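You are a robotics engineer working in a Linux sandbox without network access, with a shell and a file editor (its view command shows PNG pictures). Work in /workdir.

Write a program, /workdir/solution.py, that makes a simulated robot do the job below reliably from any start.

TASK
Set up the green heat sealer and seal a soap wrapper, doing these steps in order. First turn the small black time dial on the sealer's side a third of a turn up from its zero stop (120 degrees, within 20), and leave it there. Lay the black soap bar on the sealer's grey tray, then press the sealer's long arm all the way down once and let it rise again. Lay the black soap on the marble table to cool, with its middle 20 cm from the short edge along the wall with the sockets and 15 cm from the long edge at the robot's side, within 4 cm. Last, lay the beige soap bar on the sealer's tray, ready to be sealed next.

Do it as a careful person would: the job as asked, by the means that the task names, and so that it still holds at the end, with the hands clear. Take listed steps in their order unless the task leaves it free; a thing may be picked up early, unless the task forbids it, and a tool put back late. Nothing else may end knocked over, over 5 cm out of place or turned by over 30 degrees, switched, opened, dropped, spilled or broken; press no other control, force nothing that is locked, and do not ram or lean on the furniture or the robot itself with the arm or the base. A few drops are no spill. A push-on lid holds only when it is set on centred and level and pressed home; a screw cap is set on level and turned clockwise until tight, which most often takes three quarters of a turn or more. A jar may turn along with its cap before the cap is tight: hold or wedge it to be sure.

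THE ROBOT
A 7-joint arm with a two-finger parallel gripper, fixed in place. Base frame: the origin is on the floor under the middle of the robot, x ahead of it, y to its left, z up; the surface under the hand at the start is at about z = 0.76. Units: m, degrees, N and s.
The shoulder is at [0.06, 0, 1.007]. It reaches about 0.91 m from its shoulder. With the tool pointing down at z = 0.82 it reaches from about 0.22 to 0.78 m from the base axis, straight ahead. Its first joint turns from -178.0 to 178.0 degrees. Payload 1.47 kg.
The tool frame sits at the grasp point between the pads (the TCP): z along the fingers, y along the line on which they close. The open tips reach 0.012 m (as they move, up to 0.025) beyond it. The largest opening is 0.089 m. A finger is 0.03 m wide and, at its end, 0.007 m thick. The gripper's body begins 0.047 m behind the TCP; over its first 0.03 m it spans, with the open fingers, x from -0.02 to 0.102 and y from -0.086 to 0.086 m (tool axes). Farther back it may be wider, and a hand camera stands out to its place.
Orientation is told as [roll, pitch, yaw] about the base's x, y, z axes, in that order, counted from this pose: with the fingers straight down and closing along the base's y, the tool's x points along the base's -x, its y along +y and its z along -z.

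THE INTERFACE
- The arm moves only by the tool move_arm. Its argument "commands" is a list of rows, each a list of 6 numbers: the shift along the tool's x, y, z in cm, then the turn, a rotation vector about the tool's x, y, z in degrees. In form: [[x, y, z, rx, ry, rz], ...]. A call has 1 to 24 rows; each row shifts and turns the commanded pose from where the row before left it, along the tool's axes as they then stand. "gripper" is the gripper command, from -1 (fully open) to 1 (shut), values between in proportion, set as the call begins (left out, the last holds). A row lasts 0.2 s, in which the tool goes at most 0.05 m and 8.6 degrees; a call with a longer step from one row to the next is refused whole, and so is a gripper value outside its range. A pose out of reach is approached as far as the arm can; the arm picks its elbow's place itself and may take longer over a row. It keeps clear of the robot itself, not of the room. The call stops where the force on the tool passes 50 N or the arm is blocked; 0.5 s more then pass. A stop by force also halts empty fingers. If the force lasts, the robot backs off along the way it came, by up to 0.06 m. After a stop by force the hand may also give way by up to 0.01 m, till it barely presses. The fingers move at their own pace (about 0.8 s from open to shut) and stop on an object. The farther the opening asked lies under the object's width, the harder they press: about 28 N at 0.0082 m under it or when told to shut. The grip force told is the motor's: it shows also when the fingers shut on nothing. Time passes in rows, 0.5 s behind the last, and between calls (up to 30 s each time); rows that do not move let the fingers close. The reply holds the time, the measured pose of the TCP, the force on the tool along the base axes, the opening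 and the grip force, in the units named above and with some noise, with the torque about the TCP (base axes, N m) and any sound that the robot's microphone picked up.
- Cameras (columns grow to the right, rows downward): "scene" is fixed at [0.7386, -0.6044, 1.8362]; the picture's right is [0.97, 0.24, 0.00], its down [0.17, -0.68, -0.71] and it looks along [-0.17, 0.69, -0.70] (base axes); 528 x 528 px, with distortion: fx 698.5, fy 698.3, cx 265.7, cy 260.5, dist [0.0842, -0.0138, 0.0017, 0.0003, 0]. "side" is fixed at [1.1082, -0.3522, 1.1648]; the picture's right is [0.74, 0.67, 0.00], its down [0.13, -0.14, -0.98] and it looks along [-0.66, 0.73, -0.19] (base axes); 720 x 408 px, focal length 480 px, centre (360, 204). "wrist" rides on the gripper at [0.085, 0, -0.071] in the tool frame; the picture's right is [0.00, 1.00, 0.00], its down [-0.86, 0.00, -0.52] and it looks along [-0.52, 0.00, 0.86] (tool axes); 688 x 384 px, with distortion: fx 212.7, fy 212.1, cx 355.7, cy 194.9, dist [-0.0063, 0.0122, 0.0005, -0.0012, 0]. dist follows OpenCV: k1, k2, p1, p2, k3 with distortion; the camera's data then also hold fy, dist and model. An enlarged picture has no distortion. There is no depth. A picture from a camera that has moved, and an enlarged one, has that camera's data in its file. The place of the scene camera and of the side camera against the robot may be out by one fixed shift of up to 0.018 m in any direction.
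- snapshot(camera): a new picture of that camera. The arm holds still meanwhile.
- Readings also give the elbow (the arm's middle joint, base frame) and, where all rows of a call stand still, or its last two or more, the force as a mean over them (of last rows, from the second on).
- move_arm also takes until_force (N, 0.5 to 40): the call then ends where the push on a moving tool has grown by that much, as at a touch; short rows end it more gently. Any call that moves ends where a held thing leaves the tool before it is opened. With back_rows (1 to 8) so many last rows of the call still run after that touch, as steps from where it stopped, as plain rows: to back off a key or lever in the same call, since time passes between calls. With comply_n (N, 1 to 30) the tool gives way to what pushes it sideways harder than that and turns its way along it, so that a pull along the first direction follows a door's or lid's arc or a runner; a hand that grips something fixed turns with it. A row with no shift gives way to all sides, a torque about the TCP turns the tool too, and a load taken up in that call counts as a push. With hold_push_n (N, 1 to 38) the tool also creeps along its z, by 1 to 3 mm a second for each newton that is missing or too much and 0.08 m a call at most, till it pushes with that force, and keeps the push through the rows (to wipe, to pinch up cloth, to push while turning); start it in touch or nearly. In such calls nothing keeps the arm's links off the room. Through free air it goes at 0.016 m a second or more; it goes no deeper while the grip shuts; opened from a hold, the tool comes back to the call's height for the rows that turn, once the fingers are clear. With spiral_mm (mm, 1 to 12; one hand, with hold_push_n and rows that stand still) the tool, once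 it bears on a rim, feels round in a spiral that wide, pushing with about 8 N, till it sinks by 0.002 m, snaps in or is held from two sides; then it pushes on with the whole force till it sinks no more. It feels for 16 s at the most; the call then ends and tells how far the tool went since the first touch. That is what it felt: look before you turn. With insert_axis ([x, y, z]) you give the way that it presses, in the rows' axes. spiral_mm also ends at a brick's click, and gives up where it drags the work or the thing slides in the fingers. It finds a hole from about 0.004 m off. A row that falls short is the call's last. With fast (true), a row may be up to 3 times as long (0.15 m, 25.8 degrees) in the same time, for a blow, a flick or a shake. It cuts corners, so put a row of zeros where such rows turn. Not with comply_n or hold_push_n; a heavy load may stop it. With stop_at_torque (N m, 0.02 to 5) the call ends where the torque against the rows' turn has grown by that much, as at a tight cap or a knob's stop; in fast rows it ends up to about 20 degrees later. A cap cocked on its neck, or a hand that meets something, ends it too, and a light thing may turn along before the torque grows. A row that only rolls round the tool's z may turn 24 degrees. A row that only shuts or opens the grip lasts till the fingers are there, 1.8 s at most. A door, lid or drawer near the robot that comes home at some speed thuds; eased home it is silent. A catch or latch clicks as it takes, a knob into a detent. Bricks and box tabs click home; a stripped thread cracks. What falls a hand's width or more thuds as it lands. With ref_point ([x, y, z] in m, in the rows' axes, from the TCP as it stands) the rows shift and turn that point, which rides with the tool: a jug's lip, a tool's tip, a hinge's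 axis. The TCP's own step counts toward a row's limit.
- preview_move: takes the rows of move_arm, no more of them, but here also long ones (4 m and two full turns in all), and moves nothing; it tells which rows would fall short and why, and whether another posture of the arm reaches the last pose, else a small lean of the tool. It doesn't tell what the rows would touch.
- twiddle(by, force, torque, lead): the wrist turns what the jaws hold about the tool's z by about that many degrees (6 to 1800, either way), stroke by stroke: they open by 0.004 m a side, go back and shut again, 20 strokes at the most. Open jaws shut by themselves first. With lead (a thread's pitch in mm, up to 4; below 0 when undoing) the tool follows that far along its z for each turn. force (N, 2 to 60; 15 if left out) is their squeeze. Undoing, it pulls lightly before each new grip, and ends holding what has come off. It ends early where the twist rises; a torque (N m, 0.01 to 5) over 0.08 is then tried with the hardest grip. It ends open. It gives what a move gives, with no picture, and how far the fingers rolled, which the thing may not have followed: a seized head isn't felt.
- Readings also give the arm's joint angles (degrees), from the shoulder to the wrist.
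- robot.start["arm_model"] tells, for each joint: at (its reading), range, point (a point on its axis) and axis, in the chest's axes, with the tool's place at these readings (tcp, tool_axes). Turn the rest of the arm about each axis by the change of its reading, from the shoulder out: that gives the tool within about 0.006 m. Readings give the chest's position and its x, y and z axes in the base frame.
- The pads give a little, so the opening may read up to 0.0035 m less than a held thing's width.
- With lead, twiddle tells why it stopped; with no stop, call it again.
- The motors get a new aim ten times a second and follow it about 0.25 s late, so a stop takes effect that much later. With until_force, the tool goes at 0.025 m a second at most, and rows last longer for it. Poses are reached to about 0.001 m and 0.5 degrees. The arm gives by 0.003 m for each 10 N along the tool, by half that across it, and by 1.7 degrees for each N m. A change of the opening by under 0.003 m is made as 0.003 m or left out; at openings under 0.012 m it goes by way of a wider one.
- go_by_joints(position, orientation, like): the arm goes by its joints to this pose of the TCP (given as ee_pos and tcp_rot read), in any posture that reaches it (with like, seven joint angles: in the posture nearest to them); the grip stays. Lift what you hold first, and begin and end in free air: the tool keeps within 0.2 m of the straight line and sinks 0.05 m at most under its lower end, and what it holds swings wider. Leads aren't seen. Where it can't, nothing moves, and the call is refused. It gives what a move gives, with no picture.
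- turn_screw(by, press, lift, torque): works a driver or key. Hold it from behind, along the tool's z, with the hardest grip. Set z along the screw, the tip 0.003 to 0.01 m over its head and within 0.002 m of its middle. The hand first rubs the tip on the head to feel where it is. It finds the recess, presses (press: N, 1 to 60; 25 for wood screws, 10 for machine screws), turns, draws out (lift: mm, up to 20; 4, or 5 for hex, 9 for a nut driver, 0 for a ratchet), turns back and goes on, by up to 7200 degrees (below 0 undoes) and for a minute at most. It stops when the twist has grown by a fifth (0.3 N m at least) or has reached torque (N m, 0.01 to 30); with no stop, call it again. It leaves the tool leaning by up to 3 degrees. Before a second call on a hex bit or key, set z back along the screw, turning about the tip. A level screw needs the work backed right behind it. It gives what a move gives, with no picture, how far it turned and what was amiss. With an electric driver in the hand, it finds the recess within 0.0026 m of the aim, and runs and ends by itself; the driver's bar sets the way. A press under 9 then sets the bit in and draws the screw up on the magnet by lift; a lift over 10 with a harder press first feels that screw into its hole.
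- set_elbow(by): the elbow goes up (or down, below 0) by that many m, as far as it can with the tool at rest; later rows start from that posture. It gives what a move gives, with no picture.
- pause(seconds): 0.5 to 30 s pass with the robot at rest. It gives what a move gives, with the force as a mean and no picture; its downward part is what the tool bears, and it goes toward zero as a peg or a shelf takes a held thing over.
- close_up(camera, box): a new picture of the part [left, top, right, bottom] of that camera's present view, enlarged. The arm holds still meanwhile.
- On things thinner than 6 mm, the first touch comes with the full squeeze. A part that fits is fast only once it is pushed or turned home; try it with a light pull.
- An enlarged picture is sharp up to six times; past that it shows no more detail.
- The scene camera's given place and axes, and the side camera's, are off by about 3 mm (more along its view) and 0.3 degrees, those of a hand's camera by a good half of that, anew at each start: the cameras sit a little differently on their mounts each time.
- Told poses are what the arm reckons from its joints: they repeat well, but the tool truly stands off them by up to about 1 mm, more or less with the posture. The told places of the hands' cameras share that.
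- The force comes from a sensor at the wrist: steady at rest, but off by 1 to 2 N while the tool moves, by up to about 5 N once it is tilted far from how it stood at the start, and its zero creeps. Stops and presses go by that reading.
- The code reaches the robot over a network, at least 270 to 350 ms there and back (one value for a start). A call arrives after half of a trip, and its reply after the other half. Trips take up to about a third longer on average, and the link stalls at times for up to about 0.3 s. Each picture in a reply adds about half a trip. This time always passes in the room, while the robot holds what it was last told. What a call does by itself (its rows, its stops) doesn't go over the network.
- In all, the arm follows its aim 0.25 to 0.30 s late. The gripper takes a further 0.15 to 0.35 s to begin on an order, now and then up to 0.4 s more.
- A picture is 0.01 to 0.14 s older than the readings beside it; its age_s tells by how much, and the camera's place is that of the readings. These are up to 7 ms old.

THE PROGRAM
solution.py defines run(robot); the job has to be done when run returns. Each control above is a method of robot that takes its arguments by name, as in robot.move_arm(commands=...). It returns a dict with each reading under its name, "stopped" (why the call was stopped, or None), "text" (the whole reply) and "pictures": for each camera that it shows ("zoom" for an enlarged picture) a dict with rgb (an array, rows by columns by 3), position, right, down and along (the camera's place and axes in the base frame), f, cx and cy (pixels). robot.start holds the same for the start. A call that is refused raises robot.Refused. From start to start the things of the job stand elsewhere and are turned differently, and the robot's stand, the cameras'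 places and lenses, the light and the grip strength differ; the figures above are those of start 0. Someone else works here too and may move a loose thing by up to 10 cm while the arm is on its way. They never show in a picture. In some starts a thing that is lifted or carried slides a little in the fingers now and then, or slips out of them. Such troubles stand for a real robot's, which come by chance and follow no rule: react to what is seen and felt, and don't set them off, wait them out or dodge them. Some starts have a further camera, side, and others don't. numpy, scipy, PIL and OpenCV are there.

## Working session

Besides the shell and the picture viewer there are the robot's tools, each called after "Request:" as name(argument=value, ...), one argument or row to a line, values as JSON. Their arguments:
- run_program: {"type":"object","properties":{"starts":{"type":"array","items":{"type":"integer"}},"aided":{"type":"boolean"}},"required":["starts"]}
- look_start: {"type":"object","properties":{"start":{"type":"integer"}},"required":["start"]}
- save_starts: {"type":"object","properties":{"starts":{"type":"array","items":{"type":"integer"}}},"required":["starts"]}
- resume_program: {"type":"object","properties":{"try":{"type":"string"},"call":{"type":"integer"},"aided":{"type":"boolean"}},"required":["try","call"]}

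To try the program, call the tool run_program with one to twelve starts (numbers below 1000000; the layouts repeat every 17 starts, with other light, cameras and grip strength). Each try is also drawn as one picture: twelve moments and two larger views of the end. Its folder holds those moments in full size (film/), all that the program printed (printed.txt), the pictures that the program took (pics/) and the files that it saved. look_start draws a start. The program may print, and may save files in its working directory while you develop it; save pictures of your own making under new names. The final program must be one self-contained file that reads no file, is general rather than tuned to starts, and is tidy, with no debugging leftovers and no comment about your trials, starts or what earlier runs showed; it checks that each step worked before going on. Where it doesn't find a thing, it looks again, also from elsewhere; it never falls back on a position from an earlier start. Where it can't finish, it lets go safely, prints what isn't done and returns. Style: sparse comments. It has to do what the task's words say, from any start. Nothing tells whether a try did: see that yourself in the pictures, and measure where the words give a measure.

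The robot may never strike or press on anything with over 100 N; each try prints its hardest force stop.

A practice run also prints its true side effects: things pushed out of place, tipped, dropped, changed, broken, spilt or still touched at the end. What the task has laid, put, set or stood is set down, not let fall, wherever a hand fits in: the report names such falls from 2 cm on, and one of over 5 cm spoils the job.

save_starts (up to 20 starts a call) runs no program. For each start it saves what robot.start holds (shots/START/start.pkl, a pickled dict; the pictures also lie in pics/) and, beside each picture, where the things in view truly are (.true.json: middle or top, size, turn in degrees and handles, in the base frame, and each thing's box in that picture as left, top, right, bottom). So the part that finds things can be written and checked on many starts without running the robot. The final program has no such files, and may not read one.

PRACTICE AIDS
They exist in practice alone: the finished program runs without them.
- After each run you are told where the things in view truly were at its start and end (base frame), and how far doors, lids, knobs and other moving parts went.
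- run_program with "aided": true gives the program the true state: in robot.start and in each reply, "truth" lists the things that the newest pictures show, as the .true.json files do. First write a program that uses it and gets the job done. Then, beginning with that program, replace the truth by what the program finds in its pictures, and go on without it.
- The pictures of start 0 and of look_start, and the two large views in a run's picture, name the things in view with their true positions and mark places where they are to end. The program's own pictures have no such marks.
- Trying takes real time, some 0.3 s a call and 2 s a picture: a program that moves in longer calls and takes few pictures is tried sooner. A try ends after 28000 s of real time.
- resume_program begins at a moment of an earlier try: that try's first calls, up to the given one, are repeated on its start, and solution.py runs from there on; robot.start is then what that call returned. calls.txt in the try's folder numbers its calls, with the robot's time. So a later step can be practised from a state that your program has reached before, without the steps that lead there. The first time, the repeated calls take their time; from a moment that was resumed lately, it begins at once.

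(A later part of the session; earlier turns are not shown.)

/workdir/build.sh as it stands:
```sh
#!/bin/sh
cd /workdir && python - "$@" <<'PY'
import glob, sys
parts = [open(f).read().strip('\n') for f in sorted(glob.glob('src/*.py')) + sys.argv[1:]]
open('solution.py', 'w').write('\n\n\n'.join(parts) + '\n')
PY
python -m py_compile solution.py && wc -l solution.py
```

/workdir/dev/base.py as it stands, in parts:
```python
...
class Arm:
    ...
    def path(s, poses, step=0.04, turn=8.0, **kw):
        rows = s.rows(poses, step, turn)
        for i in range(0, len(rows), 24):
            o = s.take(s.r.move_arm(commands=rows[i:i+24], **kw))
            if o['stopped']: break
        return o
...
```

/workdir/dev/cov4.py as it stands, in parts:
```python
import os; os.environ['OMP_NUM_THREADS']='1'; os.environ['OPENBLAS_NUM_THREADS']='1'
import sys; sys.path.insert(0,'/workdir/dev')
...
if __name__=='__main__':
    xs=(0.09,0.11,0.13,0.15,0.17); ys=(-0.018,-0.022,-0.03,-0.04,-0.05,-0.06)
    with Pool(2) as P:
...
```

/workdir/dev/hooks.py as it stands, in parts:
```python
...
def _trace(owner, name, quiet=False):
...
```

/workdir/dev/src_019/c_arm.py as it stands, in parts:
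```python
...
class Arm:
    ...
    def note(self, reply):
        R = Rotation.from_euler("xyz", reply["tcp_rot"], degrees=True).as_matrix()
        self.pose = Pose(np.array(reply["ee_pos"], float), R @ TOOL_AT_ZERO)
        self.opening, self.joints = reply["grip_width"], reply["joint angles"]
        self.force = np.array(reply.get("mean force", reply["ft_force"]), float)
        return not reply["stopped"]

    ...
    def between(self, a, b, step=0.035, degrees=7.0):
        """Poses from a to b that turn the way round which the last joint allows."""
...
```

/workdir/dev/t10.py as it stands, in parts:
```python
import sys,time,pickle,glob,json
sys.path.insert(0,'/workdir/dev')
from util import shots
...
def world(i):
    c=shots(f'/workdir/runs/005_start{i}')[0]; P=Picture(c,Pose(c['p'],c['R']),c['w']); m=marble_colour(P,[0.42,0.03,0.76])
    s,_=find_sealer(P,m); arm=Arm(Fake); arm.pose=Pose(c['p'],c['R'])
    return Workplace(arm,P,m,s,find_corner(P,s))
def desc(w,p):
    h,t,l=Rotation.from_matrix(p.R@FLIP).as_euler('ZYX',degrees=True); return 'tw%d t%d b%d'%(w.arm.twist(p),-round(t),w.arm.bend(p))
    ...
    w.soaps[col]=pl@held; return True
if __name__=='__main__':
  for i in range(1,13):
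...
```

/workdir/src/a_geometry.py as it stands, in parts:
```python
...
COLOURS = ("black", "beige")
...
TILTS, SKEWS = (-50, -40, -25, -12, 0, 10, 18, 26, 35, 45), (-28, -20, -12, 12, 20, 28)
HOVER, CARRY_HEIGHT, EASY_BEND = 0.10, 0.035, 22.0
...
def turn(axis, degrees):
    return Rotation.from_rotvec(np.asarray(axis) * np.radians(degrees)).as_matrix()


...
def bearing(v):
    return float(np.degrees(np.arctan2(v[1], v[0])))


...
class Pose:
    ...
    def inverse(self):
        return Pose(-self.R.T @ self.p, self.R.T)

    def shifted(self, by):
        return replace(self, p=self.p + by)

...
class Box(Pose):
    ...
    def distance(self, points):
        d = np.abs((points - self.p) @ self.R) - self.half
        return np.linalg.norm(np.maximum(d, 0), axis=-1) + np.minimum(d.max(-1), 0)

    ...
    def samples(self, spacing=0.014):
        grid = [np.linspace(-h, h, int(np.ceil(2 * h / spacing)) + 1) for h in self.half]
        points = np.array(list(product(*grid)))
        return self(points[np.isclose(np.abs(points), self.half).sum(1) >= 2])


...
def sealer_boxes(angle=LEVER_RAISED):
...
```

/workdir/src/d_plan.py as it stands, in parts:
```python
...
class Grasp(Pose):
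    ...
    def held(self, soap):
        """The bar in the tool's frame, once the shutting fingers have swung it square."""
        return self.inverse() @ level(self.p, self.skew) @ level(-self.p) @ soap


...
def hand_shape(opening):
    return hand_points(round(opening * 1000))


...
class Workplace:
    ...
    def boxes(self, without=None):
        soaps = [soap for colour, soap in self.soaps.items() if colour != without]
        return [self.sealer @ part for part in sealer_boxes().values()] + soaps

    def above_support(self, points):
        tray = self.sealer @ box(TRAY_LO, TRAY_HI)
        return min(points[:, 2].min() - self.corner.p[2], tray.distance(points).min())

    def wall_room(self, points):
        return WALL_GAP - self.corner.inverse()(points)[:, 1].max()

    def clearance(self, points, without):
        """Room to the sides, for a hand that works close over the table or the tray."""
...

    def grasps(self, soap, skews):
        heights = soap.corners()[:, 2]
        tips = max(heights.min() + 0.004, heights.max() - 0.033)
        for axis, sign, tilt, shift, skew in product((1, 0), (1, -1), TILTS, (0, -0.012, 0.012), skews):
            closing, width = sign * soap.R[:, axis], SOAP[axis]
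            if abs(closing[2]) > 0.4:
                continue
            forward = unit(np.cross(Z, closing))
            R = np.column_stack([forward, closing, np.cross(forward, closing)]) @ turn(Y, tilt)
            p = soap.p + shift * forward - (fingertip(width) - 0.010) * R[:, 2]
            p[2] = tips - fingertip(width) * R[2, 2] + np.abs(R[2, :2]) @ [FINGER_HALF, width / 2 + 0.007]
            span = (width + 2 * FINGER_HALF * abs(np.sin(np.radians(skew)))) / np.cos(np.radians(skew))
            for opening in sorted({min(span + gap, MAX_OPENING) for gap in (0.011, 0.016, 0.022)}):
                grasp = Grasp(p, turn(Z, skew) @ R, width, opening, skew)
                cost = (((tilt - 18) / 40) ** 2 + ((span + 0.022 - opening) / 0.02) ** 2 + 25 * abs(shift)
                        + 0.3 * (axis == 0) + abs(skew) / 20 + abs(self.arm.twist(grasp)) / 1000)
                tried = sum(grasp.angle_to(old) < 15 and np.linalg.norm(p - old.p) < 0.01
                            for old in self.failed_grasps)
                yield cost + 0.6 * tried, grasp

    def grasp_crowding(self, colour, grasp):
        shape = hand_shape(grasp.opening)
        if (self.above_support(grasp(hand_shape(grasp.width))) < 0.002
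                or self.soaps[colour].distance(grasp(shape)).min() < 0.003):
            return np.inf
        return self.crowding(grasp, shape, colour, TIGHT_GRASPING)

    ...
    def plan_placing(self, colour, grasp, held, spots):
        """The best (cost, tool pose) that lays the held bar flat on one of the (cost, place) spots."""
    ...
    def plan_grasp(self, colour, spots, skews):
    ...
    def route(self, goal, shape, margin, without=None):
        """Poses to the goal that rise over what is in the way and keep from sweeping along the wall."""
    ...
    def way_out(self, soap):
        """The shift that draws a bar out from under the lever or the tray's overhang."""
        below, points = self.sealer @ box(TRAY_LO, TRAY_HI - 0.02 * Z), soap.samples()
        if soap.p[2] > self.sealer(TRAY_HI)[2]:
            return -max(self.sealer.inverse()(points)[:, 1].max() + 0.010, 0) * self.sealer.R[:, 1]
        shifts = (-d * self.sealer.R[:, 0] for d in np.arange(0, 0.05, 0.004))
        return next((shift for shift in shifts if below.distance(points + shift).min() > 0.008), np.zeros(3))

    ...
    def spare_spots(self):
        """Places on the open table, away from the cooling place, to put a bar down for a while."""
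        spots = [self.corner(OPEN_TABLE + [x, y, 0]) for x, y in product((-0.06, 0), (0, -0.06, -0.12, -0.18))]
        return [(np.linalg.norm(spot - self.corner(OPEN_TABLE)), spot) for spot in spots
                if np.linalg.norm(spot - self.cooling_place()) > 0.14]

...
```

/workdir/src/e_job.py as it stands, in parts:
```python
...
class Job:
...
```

```bash
cd /workdir && cat > dev/mc.py <<'EOF'
import os; os.environ['OMP_NUM_THREADS']='1'; os.environ['OPENBLAS_NUM_THREADS']='1'
import sys,copy; sys.path.insert(0,'/workdir/dev')
from t10 import *
from multiprocessing import Pool
W={i:world(i) for i in range(1,13)}
S0={i:dict(W[i].soaps) for i in W}
def other(c): return COLOURS[1-COLOURS.index(c)]
def move(w,col,g,spots,note):
    b=w.soaps.pop(col); held=g.held(b); shape=np.vstack([hand_shape(g.width),held.samples()])
    out=w.way_out(g@held); poses=[g.shifted(0.006*Z)]+([g.shifted(out+0.008*Z)] if out.any() else []); poses.append(poses[-1].shifted(CARRY_HEIGHT*Z)); w.arm.pose=poses[-1]
    c,pl=w.plan_placing(col,g,held,spots); r=poses+w.route(pl.shifted(CARRY_HEIGHT*Z),shape,0.018,col)
    d=(1,'')
    for a,e in zip(r,r[1:]):
        for p in w.arm.between(a,e,0.006,3):
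            pts=p(shape); local=w.sealer.inverse()(pts)
            d=min([d,(w.wall_room(pts),'wall'),(w.plugs.distance(pts).min(),'plug')]+[(part.distance(local).min(),k) for k,part in sealer_boxes().items()])
    if d[0]<0.002: note.append('HIT %s %.3f'%(d[1],d[0]))
    w.soaps[col]=pl@held
def bring(w,col,spots,note):
    for _ in range(4):
        g=w.plan_grasp(col,spots(),(0,))
        if g: move(w,col,g,spots(),note); return True
        nb=w.soaps.get(other(col)); way=nb is not None and nb.distance(np.array([spots()[0][1],w.soaps[col].p])).min()<0.075
        c=other(col) if way else col
        g=w.plan_grasp(c,w.spare_spots(),(0,)) or w.plan_grasp(c,w.spare_spots(),SKEWS)
        if g is None: note.append('NOGRIP '+c); return False
        note.append('aside-%s%s'%(c,'-skew' if g.skew else '')); move(w,c,g,w.spare_spots(),note)
    note.append('LOOP'); return False
def trial(seed):
    rng=np.random.default_rng(seed); i=1+seed%12; w=W[i]; w.soaps=dict(S0[i]); col=COLOURS[rng.integers(2)]
    if len(w.soaps)<2: return seed,None,[],None
    if col=='beige':
        if not(bring(w,'black',w.tray_spots,[]) and bring(w,'black',w.cooling_spots,[])): return seed,None,[],None
    while True:
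        b=w.soaps[col].shifted(turn(Z,rng.uniform(0,360))@[rng.uniform(0.04,0.10),0,0]); pts=b.samples(); L=w.corner.inverse()(pts)
        if L[:,0].min()>0 and L[:,1].max()<0 and min(p.distance(pts).min() for p in w.boxes(col))>0.005 and w.clutter.distance(pts).min()>0.003: break
    w.soaps[col]=b; note=[]
    try:
        okk=bring(w,col,w.tray_spots,note) and (col=='beige' or bring(w,'black',w.cooling_spots,note) and bring(w,'beige',w.tray_spots,note))
    except Unfinished as e: okk=False; note.append(str(e))
    return seed,okk,note,(i,col,np.round(b.p[:2],3),np.round(w.sealer.inverse()(b.p)[:2],3),round(bearing(b.R[:,0])))
if __name__=='__main__':
    with Pool(2) as P: R=[r for r in P.map(trial,range(int(sys.argv[1]),int(sys.argv[2])),4) if r[1] is not None]
    print(len(R),'ok',sum(r[1] for r in R),'aside',sum(any('aside' in n for n in r[2]) for r in R),'skew',sum(any('skew' in n for n in r[2]) for r in R))
    for r in R:
        if not r[1] or any('HIT' in n for n in r[2]): print(r)
EOF
time timeout 570 python dev/mc.py 0 300
```

```text
300 ok 300 aside 4 skew 4
(230, True, ['aside-beige-skew', 'HIT cheeks -0.010'], (3, 'beige', array([0.52 , 0.318]), array([-0.1  ,  0.018]), 113))
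(242, True, ['aside-beige-skew', 'HIT housing 0.000'], (3, 'beige', array([0.516, 0.306]), array([-0.103,  0.006]), 113))
real	7m37.971s
user	14m52.043s
sys	0m0.911s
```

```bash
cd /workdir && cat > dev/mc2.py <<'EOF'
import sys; sys.path.insert(0,'/workdir/dev')
import mc
from mc import *
_m=mc.move
def mv(w,col,g,spots,note):
    if g.skew:
        b=w.soaps[col]; held=g.held(b); shape=np.vstack([hand_shape(g.width),held.samples()]); keep=dict(w.soaps); w.soaps.pop(col)
        out=w.way_out(g@held); print('skew',g.skew,desc(w,g),g.width,g.opening,'out',out)
        poses=[g]+([g.shifted(out+0.008*Z)] if out.any() else []); poses.append(poses[-1].shifted(CARRY_HEIGHT*Z)); w.arm.pose=poses[-1]
        c,pl=w.plan_placing(col,g,held,spots); r=poses+w.route(pl.shifted(CARRY_HEIGHT*Z),shape,0.018,col)
        for p in r[:9]:
            f=lambda pts:min((round(part.distance(w.sealer.inverse()(p(pts))).min(),3),k) for k,part in sealer_boxes().items())
            print('  ',w.sealer.inverse()(p.p),desc(w,p),f(hand_shape(g.width)),f(held.samples()))
        w.soaps=keep
    _m(w,col,g,spots,note)
mc.move=mv
for s in (230,242): print(mc.trial(s))
EOF
python dev/mc2.py 2>&1 | sed 's/np.float64//g'
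```

```text
skew 28 tw105 t-12 b38 0.055 0.089 out [-0.  0. -0.]
   [-0.106  0.032 -0.002] tw105 t-12 b38 ((0.006), 'cheeks') ((-0.009), 'housing')
   [-0.106  0.032  0.033] tw105 t-12 b43 ((0.011), 'cheeks') ((-0.009), 'housing')
   [-0.11   0.004  0.033] tw104 t-12 b41 ((0.004), 'cheeks') ((0.006), 'housing')
   [-0.114 -0.023  0.033] tw104 t-12 b40 ((0.006), 'cheeks') ((0.029), 'housing')
   [-0.117 -0.051  0.033] tw104 t-12 b38 ((0.012), 'cheeks') ((0.053), 'housing')
   [-0.121 -0.078  0.033] tw104 t-12 b37 ((0.033), 'cheeks') ((0.074), 'housing')
   [-0.125 -0.106  0.033] tw104 t-12 b36 ((0.058), 'cheeks') ((0.095), 'housing')
   [-0.129 -0.133  0.033] tw105 t-12 b35 ((0.085), 'cheeks') ((0.118), 'housing')
   [-0.129 -0.133  0.033] tw111 t-12 b33 ((0.083), 'cheeks') ((0.12), 'housing')
(230, True, ['aside-beige-skew', 'HIT cheeks -0.010'], (3, 'beige', array([0.52 , 0.318]), array([-0.1  ,  0.018]), 113))
skew 20 tw-82 t18 b40 0.055 0.08044888451416123 out [-0.  0. -0.]
   [-0.11   0.02  -0.001] tw-82 t18 b40 ((0.002), 'cheeks') ((0.0), 'housing')
   [-0.11   0.02   0.034] tw-82 t18 b44 ((0.002), 'cheeks') ((0.0), 'housing')
   [-0.11   0.02   0.054] tw-82 t18 b47 ((0.012), 'cheeks') ((0.0), 'housing')
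   [-0.11   0.02   0.054] tw-82 t18 b47 ((0.012), 'cheeks') ((0.0), 'housing')
   [-0.113 -0.005  0.054] tw-82 t18 b46 ((0.014), 'cheeks') ((0.02), 'housing')
   [-0.116 -0.031  0.054] tw-82 t18 b45 ((0.015), 'cheeks') ((0.039), 'housing')
   [-0.119 -0.056  0.054] tw-82 t18 b44 ((0.019), 'cheeks') ((0.058), 'housing')
   [-0.123 -0.082  0.034] tw-82 t18 b40 ((0.035), 'cheeks') ((0.075), 'housing')
   [-0.126 -0.108  0.034] tw-82 t18 b39 ((0.059), 'cheeks') ((0.094), 'housing')
(242, True, ['aside-beige-skew', 'HIT housing 0.000'], (3, 'beige', array([0.516, 0.306]), array([-0.103,  0.006]), 113))
```

```bash
cd /workdir && python - <<'EOF'
p='src/d_plan.py'; s=open(p).read()
old='''        shape = hand_shape(grasp.opening)
        if (self.above_support(grasp(hand_shape(grasp.width))) < 0.002
                or self.soaps[colour].distance(grasp(shape)).min() < 0.003):
            return np.inf
'''
new='''        soap, shape = self.soaps[colour], hand_shape(grasp.opening)
        if self.above_support(grasp(hand_shape(grasp.width))) < 0.002 or soap.distance(grasp(shape)).min() < 0.003:
            return np.inf
        if grasp.skew and self.clearance(grasp(grasp.held(soap).samples()) + 0.006 * Z, colour) < 0.001:
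            return np.inf
'''
assert old in s
open(p,'w').write(s.replace(old,new))
EOF
python dev/mc2.py 2>&1 | sed 's/np.float64//g' | grep -v "^   "; sed -i 's/ys=(-0.018,-0.022,-0.03,-0.04,-0.05,-0.06)/ys=(-0.018,-0.022,-0.03)/' dev/cov4.py; python dev/cov4.py 30; ./build.sh dev/hooks.py
```

```text
(230, False, ['NOGRIP beige'], (3, 'beige', array([0.52 , 0.318]), array([-0.1  ,  0.018]), 113))
(242, False, ['NOGRIP beige'], (3, 'beige', array([0.516, 0.306]), array([-0.103,  0.006]), 113))
world 5 [0.622 0.301 0.79 ]
-0.018 s  2s/ 3    s  2s/ 3    s  2s/ 3    s  2s/ 3    s  2s/ 3 
-0.022 s  4s/ 3    s  4s/ 3    s  3s/ 3    s  5s/ 3    s  3s/ 3 
-0.030 s  6l/ 3    s  9h/ 3    s  9h/ 3    s  8h/ 3    s  9h/ 3 
world 8 [0.673 0.25  0.79 ]
-0.018 s  2s/ 3    s  2s/ 3    s  2s/ 3    s  2s/ 3    s  2s/ 3 
-0.022 s  4s/ 3    s  3s/ 3    s  3s/ 3    s  3s/ 3    s  3s/ 3 
-0.030 s  6l/ 3    s  9h/ 3    s  9h/ 3    s  8h/ 3    s  9h/ 3 
1331 solution.py
```

Request:
run_program(
  starts=[3107],
)

```text
start 3107: the program ran to its end; ended at 241 s after 110 calls; force stops 0; side effects: none; picture: runs/021_start3107/film.png
truly, at the start (base frame, m): sealer time dial middle [0.62, 0.342, 0.79], turned to 0.0 degrees (shut 0.0, open 240.0); soap bar middle [0.552, 0.15, 0.772], turned -177.0 degrees; sealer tray top [0.755, 0.321, 0.818], turned 0.0 degrees; sealer arm middle [0.743, 0.39, 0.912], turned to 22.0 degrees (shut 22.0, open 0.0); marble table top [0.8, -0.465, 0.76], turned -90.0 degrees; soap bar middle [0.455, 0.355, 0.772], turned -98.0 degrees
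truly, at the end (base frame, m): sealer time dial middle [0.62, 0.342, 0.79], turned to 119.8 degrees (shut 0.0, open 240.0); soap bar middle [0.358, 0.296, 0.772], turned 15.0 degrees; sealer tray top [0.755, 0.321, 0.818], turned 0.0 degrees; sealer arm middle [0.743, 0.39, 0.912], turned to 22.0 degrees (shut 22.0, open 0.0); marble table top [0.8, -0.465, 0.76], turned -90.0 degrees; soap bar middle [0.752, 0.286, 0.83], turned -150.0 degrees; heat sealer plug middle [0.515, 0.508, 0.93], turned 0.0 degrees; zip pouch middle [0.715, 0.125, 0.776], turned -86.0 degrees; heat sealer middle [0.725, 0.312, 0.81], turned 0.0 degrees; heat sealer cord middle [0.523, 0.472, 0.804]
truly, parts that move: sealer time dial turns from 0 (shut) to 240 (open) degrees: 0 at the start, 0 to 119.8 on the way, 119.8 at the end; sealer arm turns from 22 (shut) to 0 (open) degrees: 22 at the start, -0 to 22 on the way, 22 at the end; parcel scale tare button slides from 0 (shut) to 2 (open) mm: -0 at the start, -0 to -0 on the way, -0 at the end; printer power key slides from 0 (shut) to 2 (open) mm: -0 at the start, -0 to -0 on the way, -0 at the end; printer lid turns from 0 (shut) to 100 (open) degrees: -0 at the start, -0 to -0 on the way, -0 at the end
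Done: the dial is set, the black soap is sealed and cooling, the beige soap is on the tray.
```

```bash
cd /workdir && python dev/brief.py 021; grep -E "> cool" -A14 runs/021_start3107/dev.log | cut -c1-200
```

```text
021_start3107 J i d0 d0 T d119 pick-bl ok low0 laid seal i thud#60 i pick-bl ok low4 laid pick-be J ok low1 laid loc-bl i
> cool 
  > bring black
    < plan_grasp ['black'] <[0.7434 0.2808 0.849 ] h29.6 t26.0 l0.0 w0.055 o0.071>
    > transfer black <[0.7434 0.2808 0.849 ] h29.6 t26.0 l0.0 w0.055 o0.071>
      > pick black <[0.7434 0.2808 0.849 ] h29.6 t26.0 l0.0 w0.055 o0.071>
        > travel <[0.7434 0.2808 0.949 ] h29.6 t26.0 l0.0 w0.055 o0.071> 0.0710
          #68 move_ 10 {'gripper': -0.6} t 154.7 [0.7424, 0.2818, 0.9488] F [0.0, 0.4, -0.3] w 0.0704 0.1 q [7, 39, 21, 76, -14, 41, 0]  
        #69 snapshot []
        < find_soap ['black'] (<[0.7498 0.281  0.8308] h29.4 t-0.0 l0.0>, 0.8326)
        < find_soap ['beige'] (None, 0.0000)
        #70 move_ 5  t 157.7 [0.7459, 0.2776, 0.8842] F [0.3, 0.3, -0.3] w 0.0704 0.0 q [7, 43, 20, 80, -16, 33, 0]  
        #71 snapshot []
        < find_soap ['black'] (<[0.7501 0.2805 0.8308] h29.7 t-0.0 l0.0>, 0.7948)
        < find_soap ['beige'] (None, 0.0000)
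        #72 move_ 1  t 159.7 [0.7462, 0.2774, 0.8841] F [0.1, 0.2, -0.3] w 0.0704 0.1 q [7, 43, 20, 80, -16, 33, 0]  
```

```bash
cd /workdir && cat > dev/resume_cool.py <<'EOF'
Job.set_dial = lambda self: None
Job.seal = lambda self: None
_load0 = Job.load
Job.load = lambda self, colour: None if colour == 'black' else _load0(self, colour)
_trace(Workplace, 'way_out', True)
_d0 = _d
def _d(v): return str(v) if isinstance(v, np.ndarray) and v.shape == (3,) else _d0(v) + (' skew %d' % v.skew if isinstance(v, Grasp) else '')
EOF
./build.sh dev/hooks.py dev/resume_cool.py
```

```text
1340 solution.py
```

Request:
resume_program(
  try="019_start3107",
  call=75,
)

```text
start 3107: the program ran to its end; ended at 328 s after 86 calls; force stops 0; side effects: none; picture: runs/022_start3107/film.png
truly, at the start (base frame, m): sealer time dial middle [0.62, 0.342, 0.79], turned to 0.0 degrees (shut 0.0, open 240.0); soap bar middle [0.552, 0.15, 0.772], turned -177.0 degrees; sealer tray top [0.755, 0.321, 0.818], turned 0.0 degrees; sealer arm middle [0.743, 0.39, 0.912], turned to 22.0 degrees (shut 22.0, open 0.0); marble table top [0.8, -0.465, 0.76], turned -90.0 degrees; soap bar middle [0.455, 0.355, 0.772], turned -98.0 degrees
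truly, at the end (base frame, m): sealer time dial middle [0.62, 0.342, 0.79], turned to 119.1 degrees (shut 0.0, open 240.0); soap bar middle [0.358, 0.3, 0.772], turned -60.0 degrees; sealer tray top [0.755, 0.321, 0.818], turned 0.0 degrees; sealer arm middle [0.743, 0.39, 0.912], turned to 22.0 degrees (shut 22.0, open 0.0); marble table top [0.8, -0.465, 0.76], turned -90.0 degrees; soap bar middle [0.75, 0.282, 0.83], turned -150.0 degrees; heat sealer plug middle [0.515, 0.508, 0.93], turned 0.0 degrees; zip pouch middle [0.715, 0.125, 0.776], turned -86.0 degrees; heat sealer middle [0.725, 0.312, 0.81], turned 0.0 degrees; heat sealer cord middle [0.523, 0.472, 0.804]
truly, parts that move: sealer time dial turns from 0 (shut) to 240 (open) degrees: 0 at the start, 0 to 119.1 on the way, 119.1 at the end; sealer arm turns from 22 (shut) to 0 (open) degrees: 22 at the start, -0 to 22 on the way, 22 at the end; parcel scale tare button slides from 0 (shut) to 2 (open) mm: -0 at the start, -0 to -0 on the way, -0 at the end; printer power key slides from 0 (shut) to 2 (open) mm: -0 at the start, -0 to -0 on the way, -0 at the end; printer lid turns from 0 (shut) to 100 (open) degrees: -0 at the start, -0 to -0 on the way, -0 at the end
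Done: the dial is set, the black soap is sealed and cooling, the beige soap is on the tray.
```

```bash
cd /workdir && python dev/brief.py 022; grep -E "find_soap \['black'\]" runs/022_start3107/dev.log | head -1| cut -c1-200; grep -E "> put_aside black" -A34 runs/022_start3107/dev.log | grep -v "beige\|snapshot" | sed 's/^ *//' | cut -c1-150
```

```text
022_start3107 J loc-bl ASIDE-be pick-be ok low6 laid ASIDE-bl pick-bl ok low2 laid pick-bl ok low0 laid pick-be J ok low-0 laid loc-bl i
  < find_soap ['black'] (None, 0.0000)
> put_aside black
< plan_grasp ['black'] None
< plan_grasp ['black'] <[0.7323 0.3181 0.8485] h50.1 t35.0 l0.0 w0.055 o0.080> skew 20
> transfer black <[0.7323 0.3181 0.8485] h50.1 t35.0 l0.0 w0.055 o0.080> skew 20
> pick black <[0.7323 0.3181 0.8485] h50.1 t35.0 l0.0 w0.055 o0.080> skew 20
> travel <[0.7323 0.3181 0.9485] h50.1 t35.0 l0.0 w0.055 o0.080> skew 20 0.0804
#26 move_ 10 {'gripper': -0.81} t 212.1 [0.733, 0.3188, 0.9481] F [0.3, 0.3, -0.1] w 0.0804 0.0 q [10, 37, 16, 82, 13, 31, -39]  
< find_soap ['black'] (<[0.7516 0.3242 0.83  ] h29.6 t-0.0 l0.0>, 0.8317)
#28 move_ 5  t 214.9 [0.7347, 0.3149, 0.8835] F [0.4, 0.4, -0.4] w 0.0804 0.1 q [10, 42, 17, 85, 14, 23, -42]  
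< find_soap ['black'] (<[0.7511 0.3241 0.83  ] h29.9 t-0.0 l0.0>, 0.8147)
#30 move_ 1  t 216.9 [0.7348, 0.3147, 0.8836] F [0.4, 0.5, -0.3] w 0.0804 0.1 q [10, 42, 17, 85, 14, 23, -42]  
#31 move_ 12 {'until_force': 5} t 220.2 [0.7351, 0.3149, 0.8484] F [0.4, 0.3, -0.4] w 0.0804 0.0 q [10, 46, 17, 86, 14, 20, -43]  
< find_soap ['black'] (<[0.75   0.3246 0.83  ] h28.0 t-0.0 l0.0>, 0.7550)
#33 move_ 1 {'gripper': 1.0} t 223.2 [0.7353, 0.3137, 0.8508] F [-0.02, -0.49, 1.79] w 0.0564 25.7 q [10, 45, 17, 86, 14, 20, -43]  
< pick ['black'] <[0.7348 0.3148 0.8485] h49.9 t35.0 l0.0 w0.055 o0.080> skew 20
> lay black <[0.7348 0.3148 0.8485] h49.9 t35.0 l0.0 w0.055 o0.080> skew 20
< way_out  [-0.0006 -0.0419 -0.    ]
#34 move_ 11 {'until_force': 5} t 226.3 [0.734, 0.2726, 0.8566] F [0.2, 0.3, -1.5] w 0.0564 25.6 q [4, 42, 20, 91, 15, 20, -48]  
#35 move_ 5  t 228.2 [0.7334, 0.2731, 0.8912] F [-0.2, 0.6, -1.5] w 0.0564 25.2 q [4, 39, 20, 90, 15, 24, -46]  
> carry black <[0.4823 0.0802 0.8255] h90.0 t35.0 l0.0>
#36 move_ 12  t 231.5 [0.4833, 0.0791, 0.8259] F [0.1, -0.1, -1.7] w 0.0564 25.4 q [-50, 14, 47, 135, 37, 44, -123]  
< carry ['black'] True
> lower <[0.4823 0.0802 0.7905] h90.0 t35.0 l0.0>
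#38 pause 0  t 233.6 [0.4837, 0.0791, 0.8257] F [0.33, 0.06, -1.5] w 0.0564 25.8 q [-50, 14, 47, 135, 37, 44, -123]  
#39 move_ 24 {'until_force': 4} t 238.8 [0.4824, 0.0795, 0.7923] F [0.6, -0.2, -0.5] w 0.056 24.7 q [-48, 20, 46, 136, 36, 38, -124]  stopped in row 2
#40 pause 0  t 240.1 [0.4824, 0.0797, 0.7923] F [0.74, -0.26, -0.54] w 0.056 25.3 q [-48, 20, 46, 136, 36, 38, -124]  
< lower  0.0018
< lay ['black'] True
```

```bash
cd /workdir && python - <<'EOF'
p='src/d_plan.py'; s=open(p).read()
s=s.replace('''    def grasps(self, soap, skews):
''','''    def grasps(self, soap, skews):
        """(cost, grasp) pairs; a skewed one serves where the hand can't stand square to the bar."""
''')
open(p,'w').write(s)
EOF
diff dev/src_019/d_plan.py src/d_plan.py | grep '^>' ; ./build.sh && awk 'length>120{print FILENAME": "FNR": "length}' solution.py; md5sum solution.py; cp solution.py dev/final_candidate_2.py
```

```text
>     skew: float
> 
>     def held(self, soap):
>         """The bar in the tool's frame, once the shutting fingers have swung it square."""
>         return self.inverse() @ level(self.p, self.skew) @ level(-self.p) @ soap
>     def grasps(self, soap, skews):
>         """(cost, grasp) pairs; a skewed one serves where the hand can't stand square to the bar."""
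>         for axis, sign, tilt, shift, skew in product((1, 0), (1, -1), TILTS, (0, -0.012, 0.012), skews):
>             span = (width + 2 * FINGER_HALF * abs(np.sin(np.radians(skew)))) / np.cos(np.radians(skew))
>             for opening in sorted({min(span + gap, MAX_OPENING) for gap in (0.011, 0.016, 0.022)}):
>                 grasp = Grasp(p, turn(Z, skew) @ R, width, opening, skew)
>                 cost = (((tilt - 18) / 40) ** 2 + ((span + 0.022 - opening) / 0.02) ** 2 + 25 * abs(shift)
>                         + 0.3 * (axis == 0) + abs(skew) / 20 + abs(self.arm.twist(grasp)) / 1000)
>         soap, shape = self.soaps[colour], hand_shape(grasp.opening)
>         if self.above_support(grasp(hand_shape(grasp.width))) < 0.002 or soap.distance(grasp(shape)).min() < 0.003:
>             return np.inf
>         if grasp.skew and self.clearance(grasp(grasp.held(soap).samples()) + 0.006 * Z, colour) < 0.001:
>     def plan_grasp(self, colour, spots, skews):
>             held = grasp.held(soap)
>         return cheapest(self.grasps(soap, skews), further_cost)[1]
>         """The shift that draws a bar out from under the lever or the tray's overhang."""
>         if soap.p[2] > self.sealer(TRAY_HI)[2]:
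>             return -max(self.sealer.inverse()(points)[:, 1].max() + 0.010, 0) * self.sealer.R[:, 1]
1281 solution.py
42fbed1ead0e2701ccf3ba320636af31  solution.py
```

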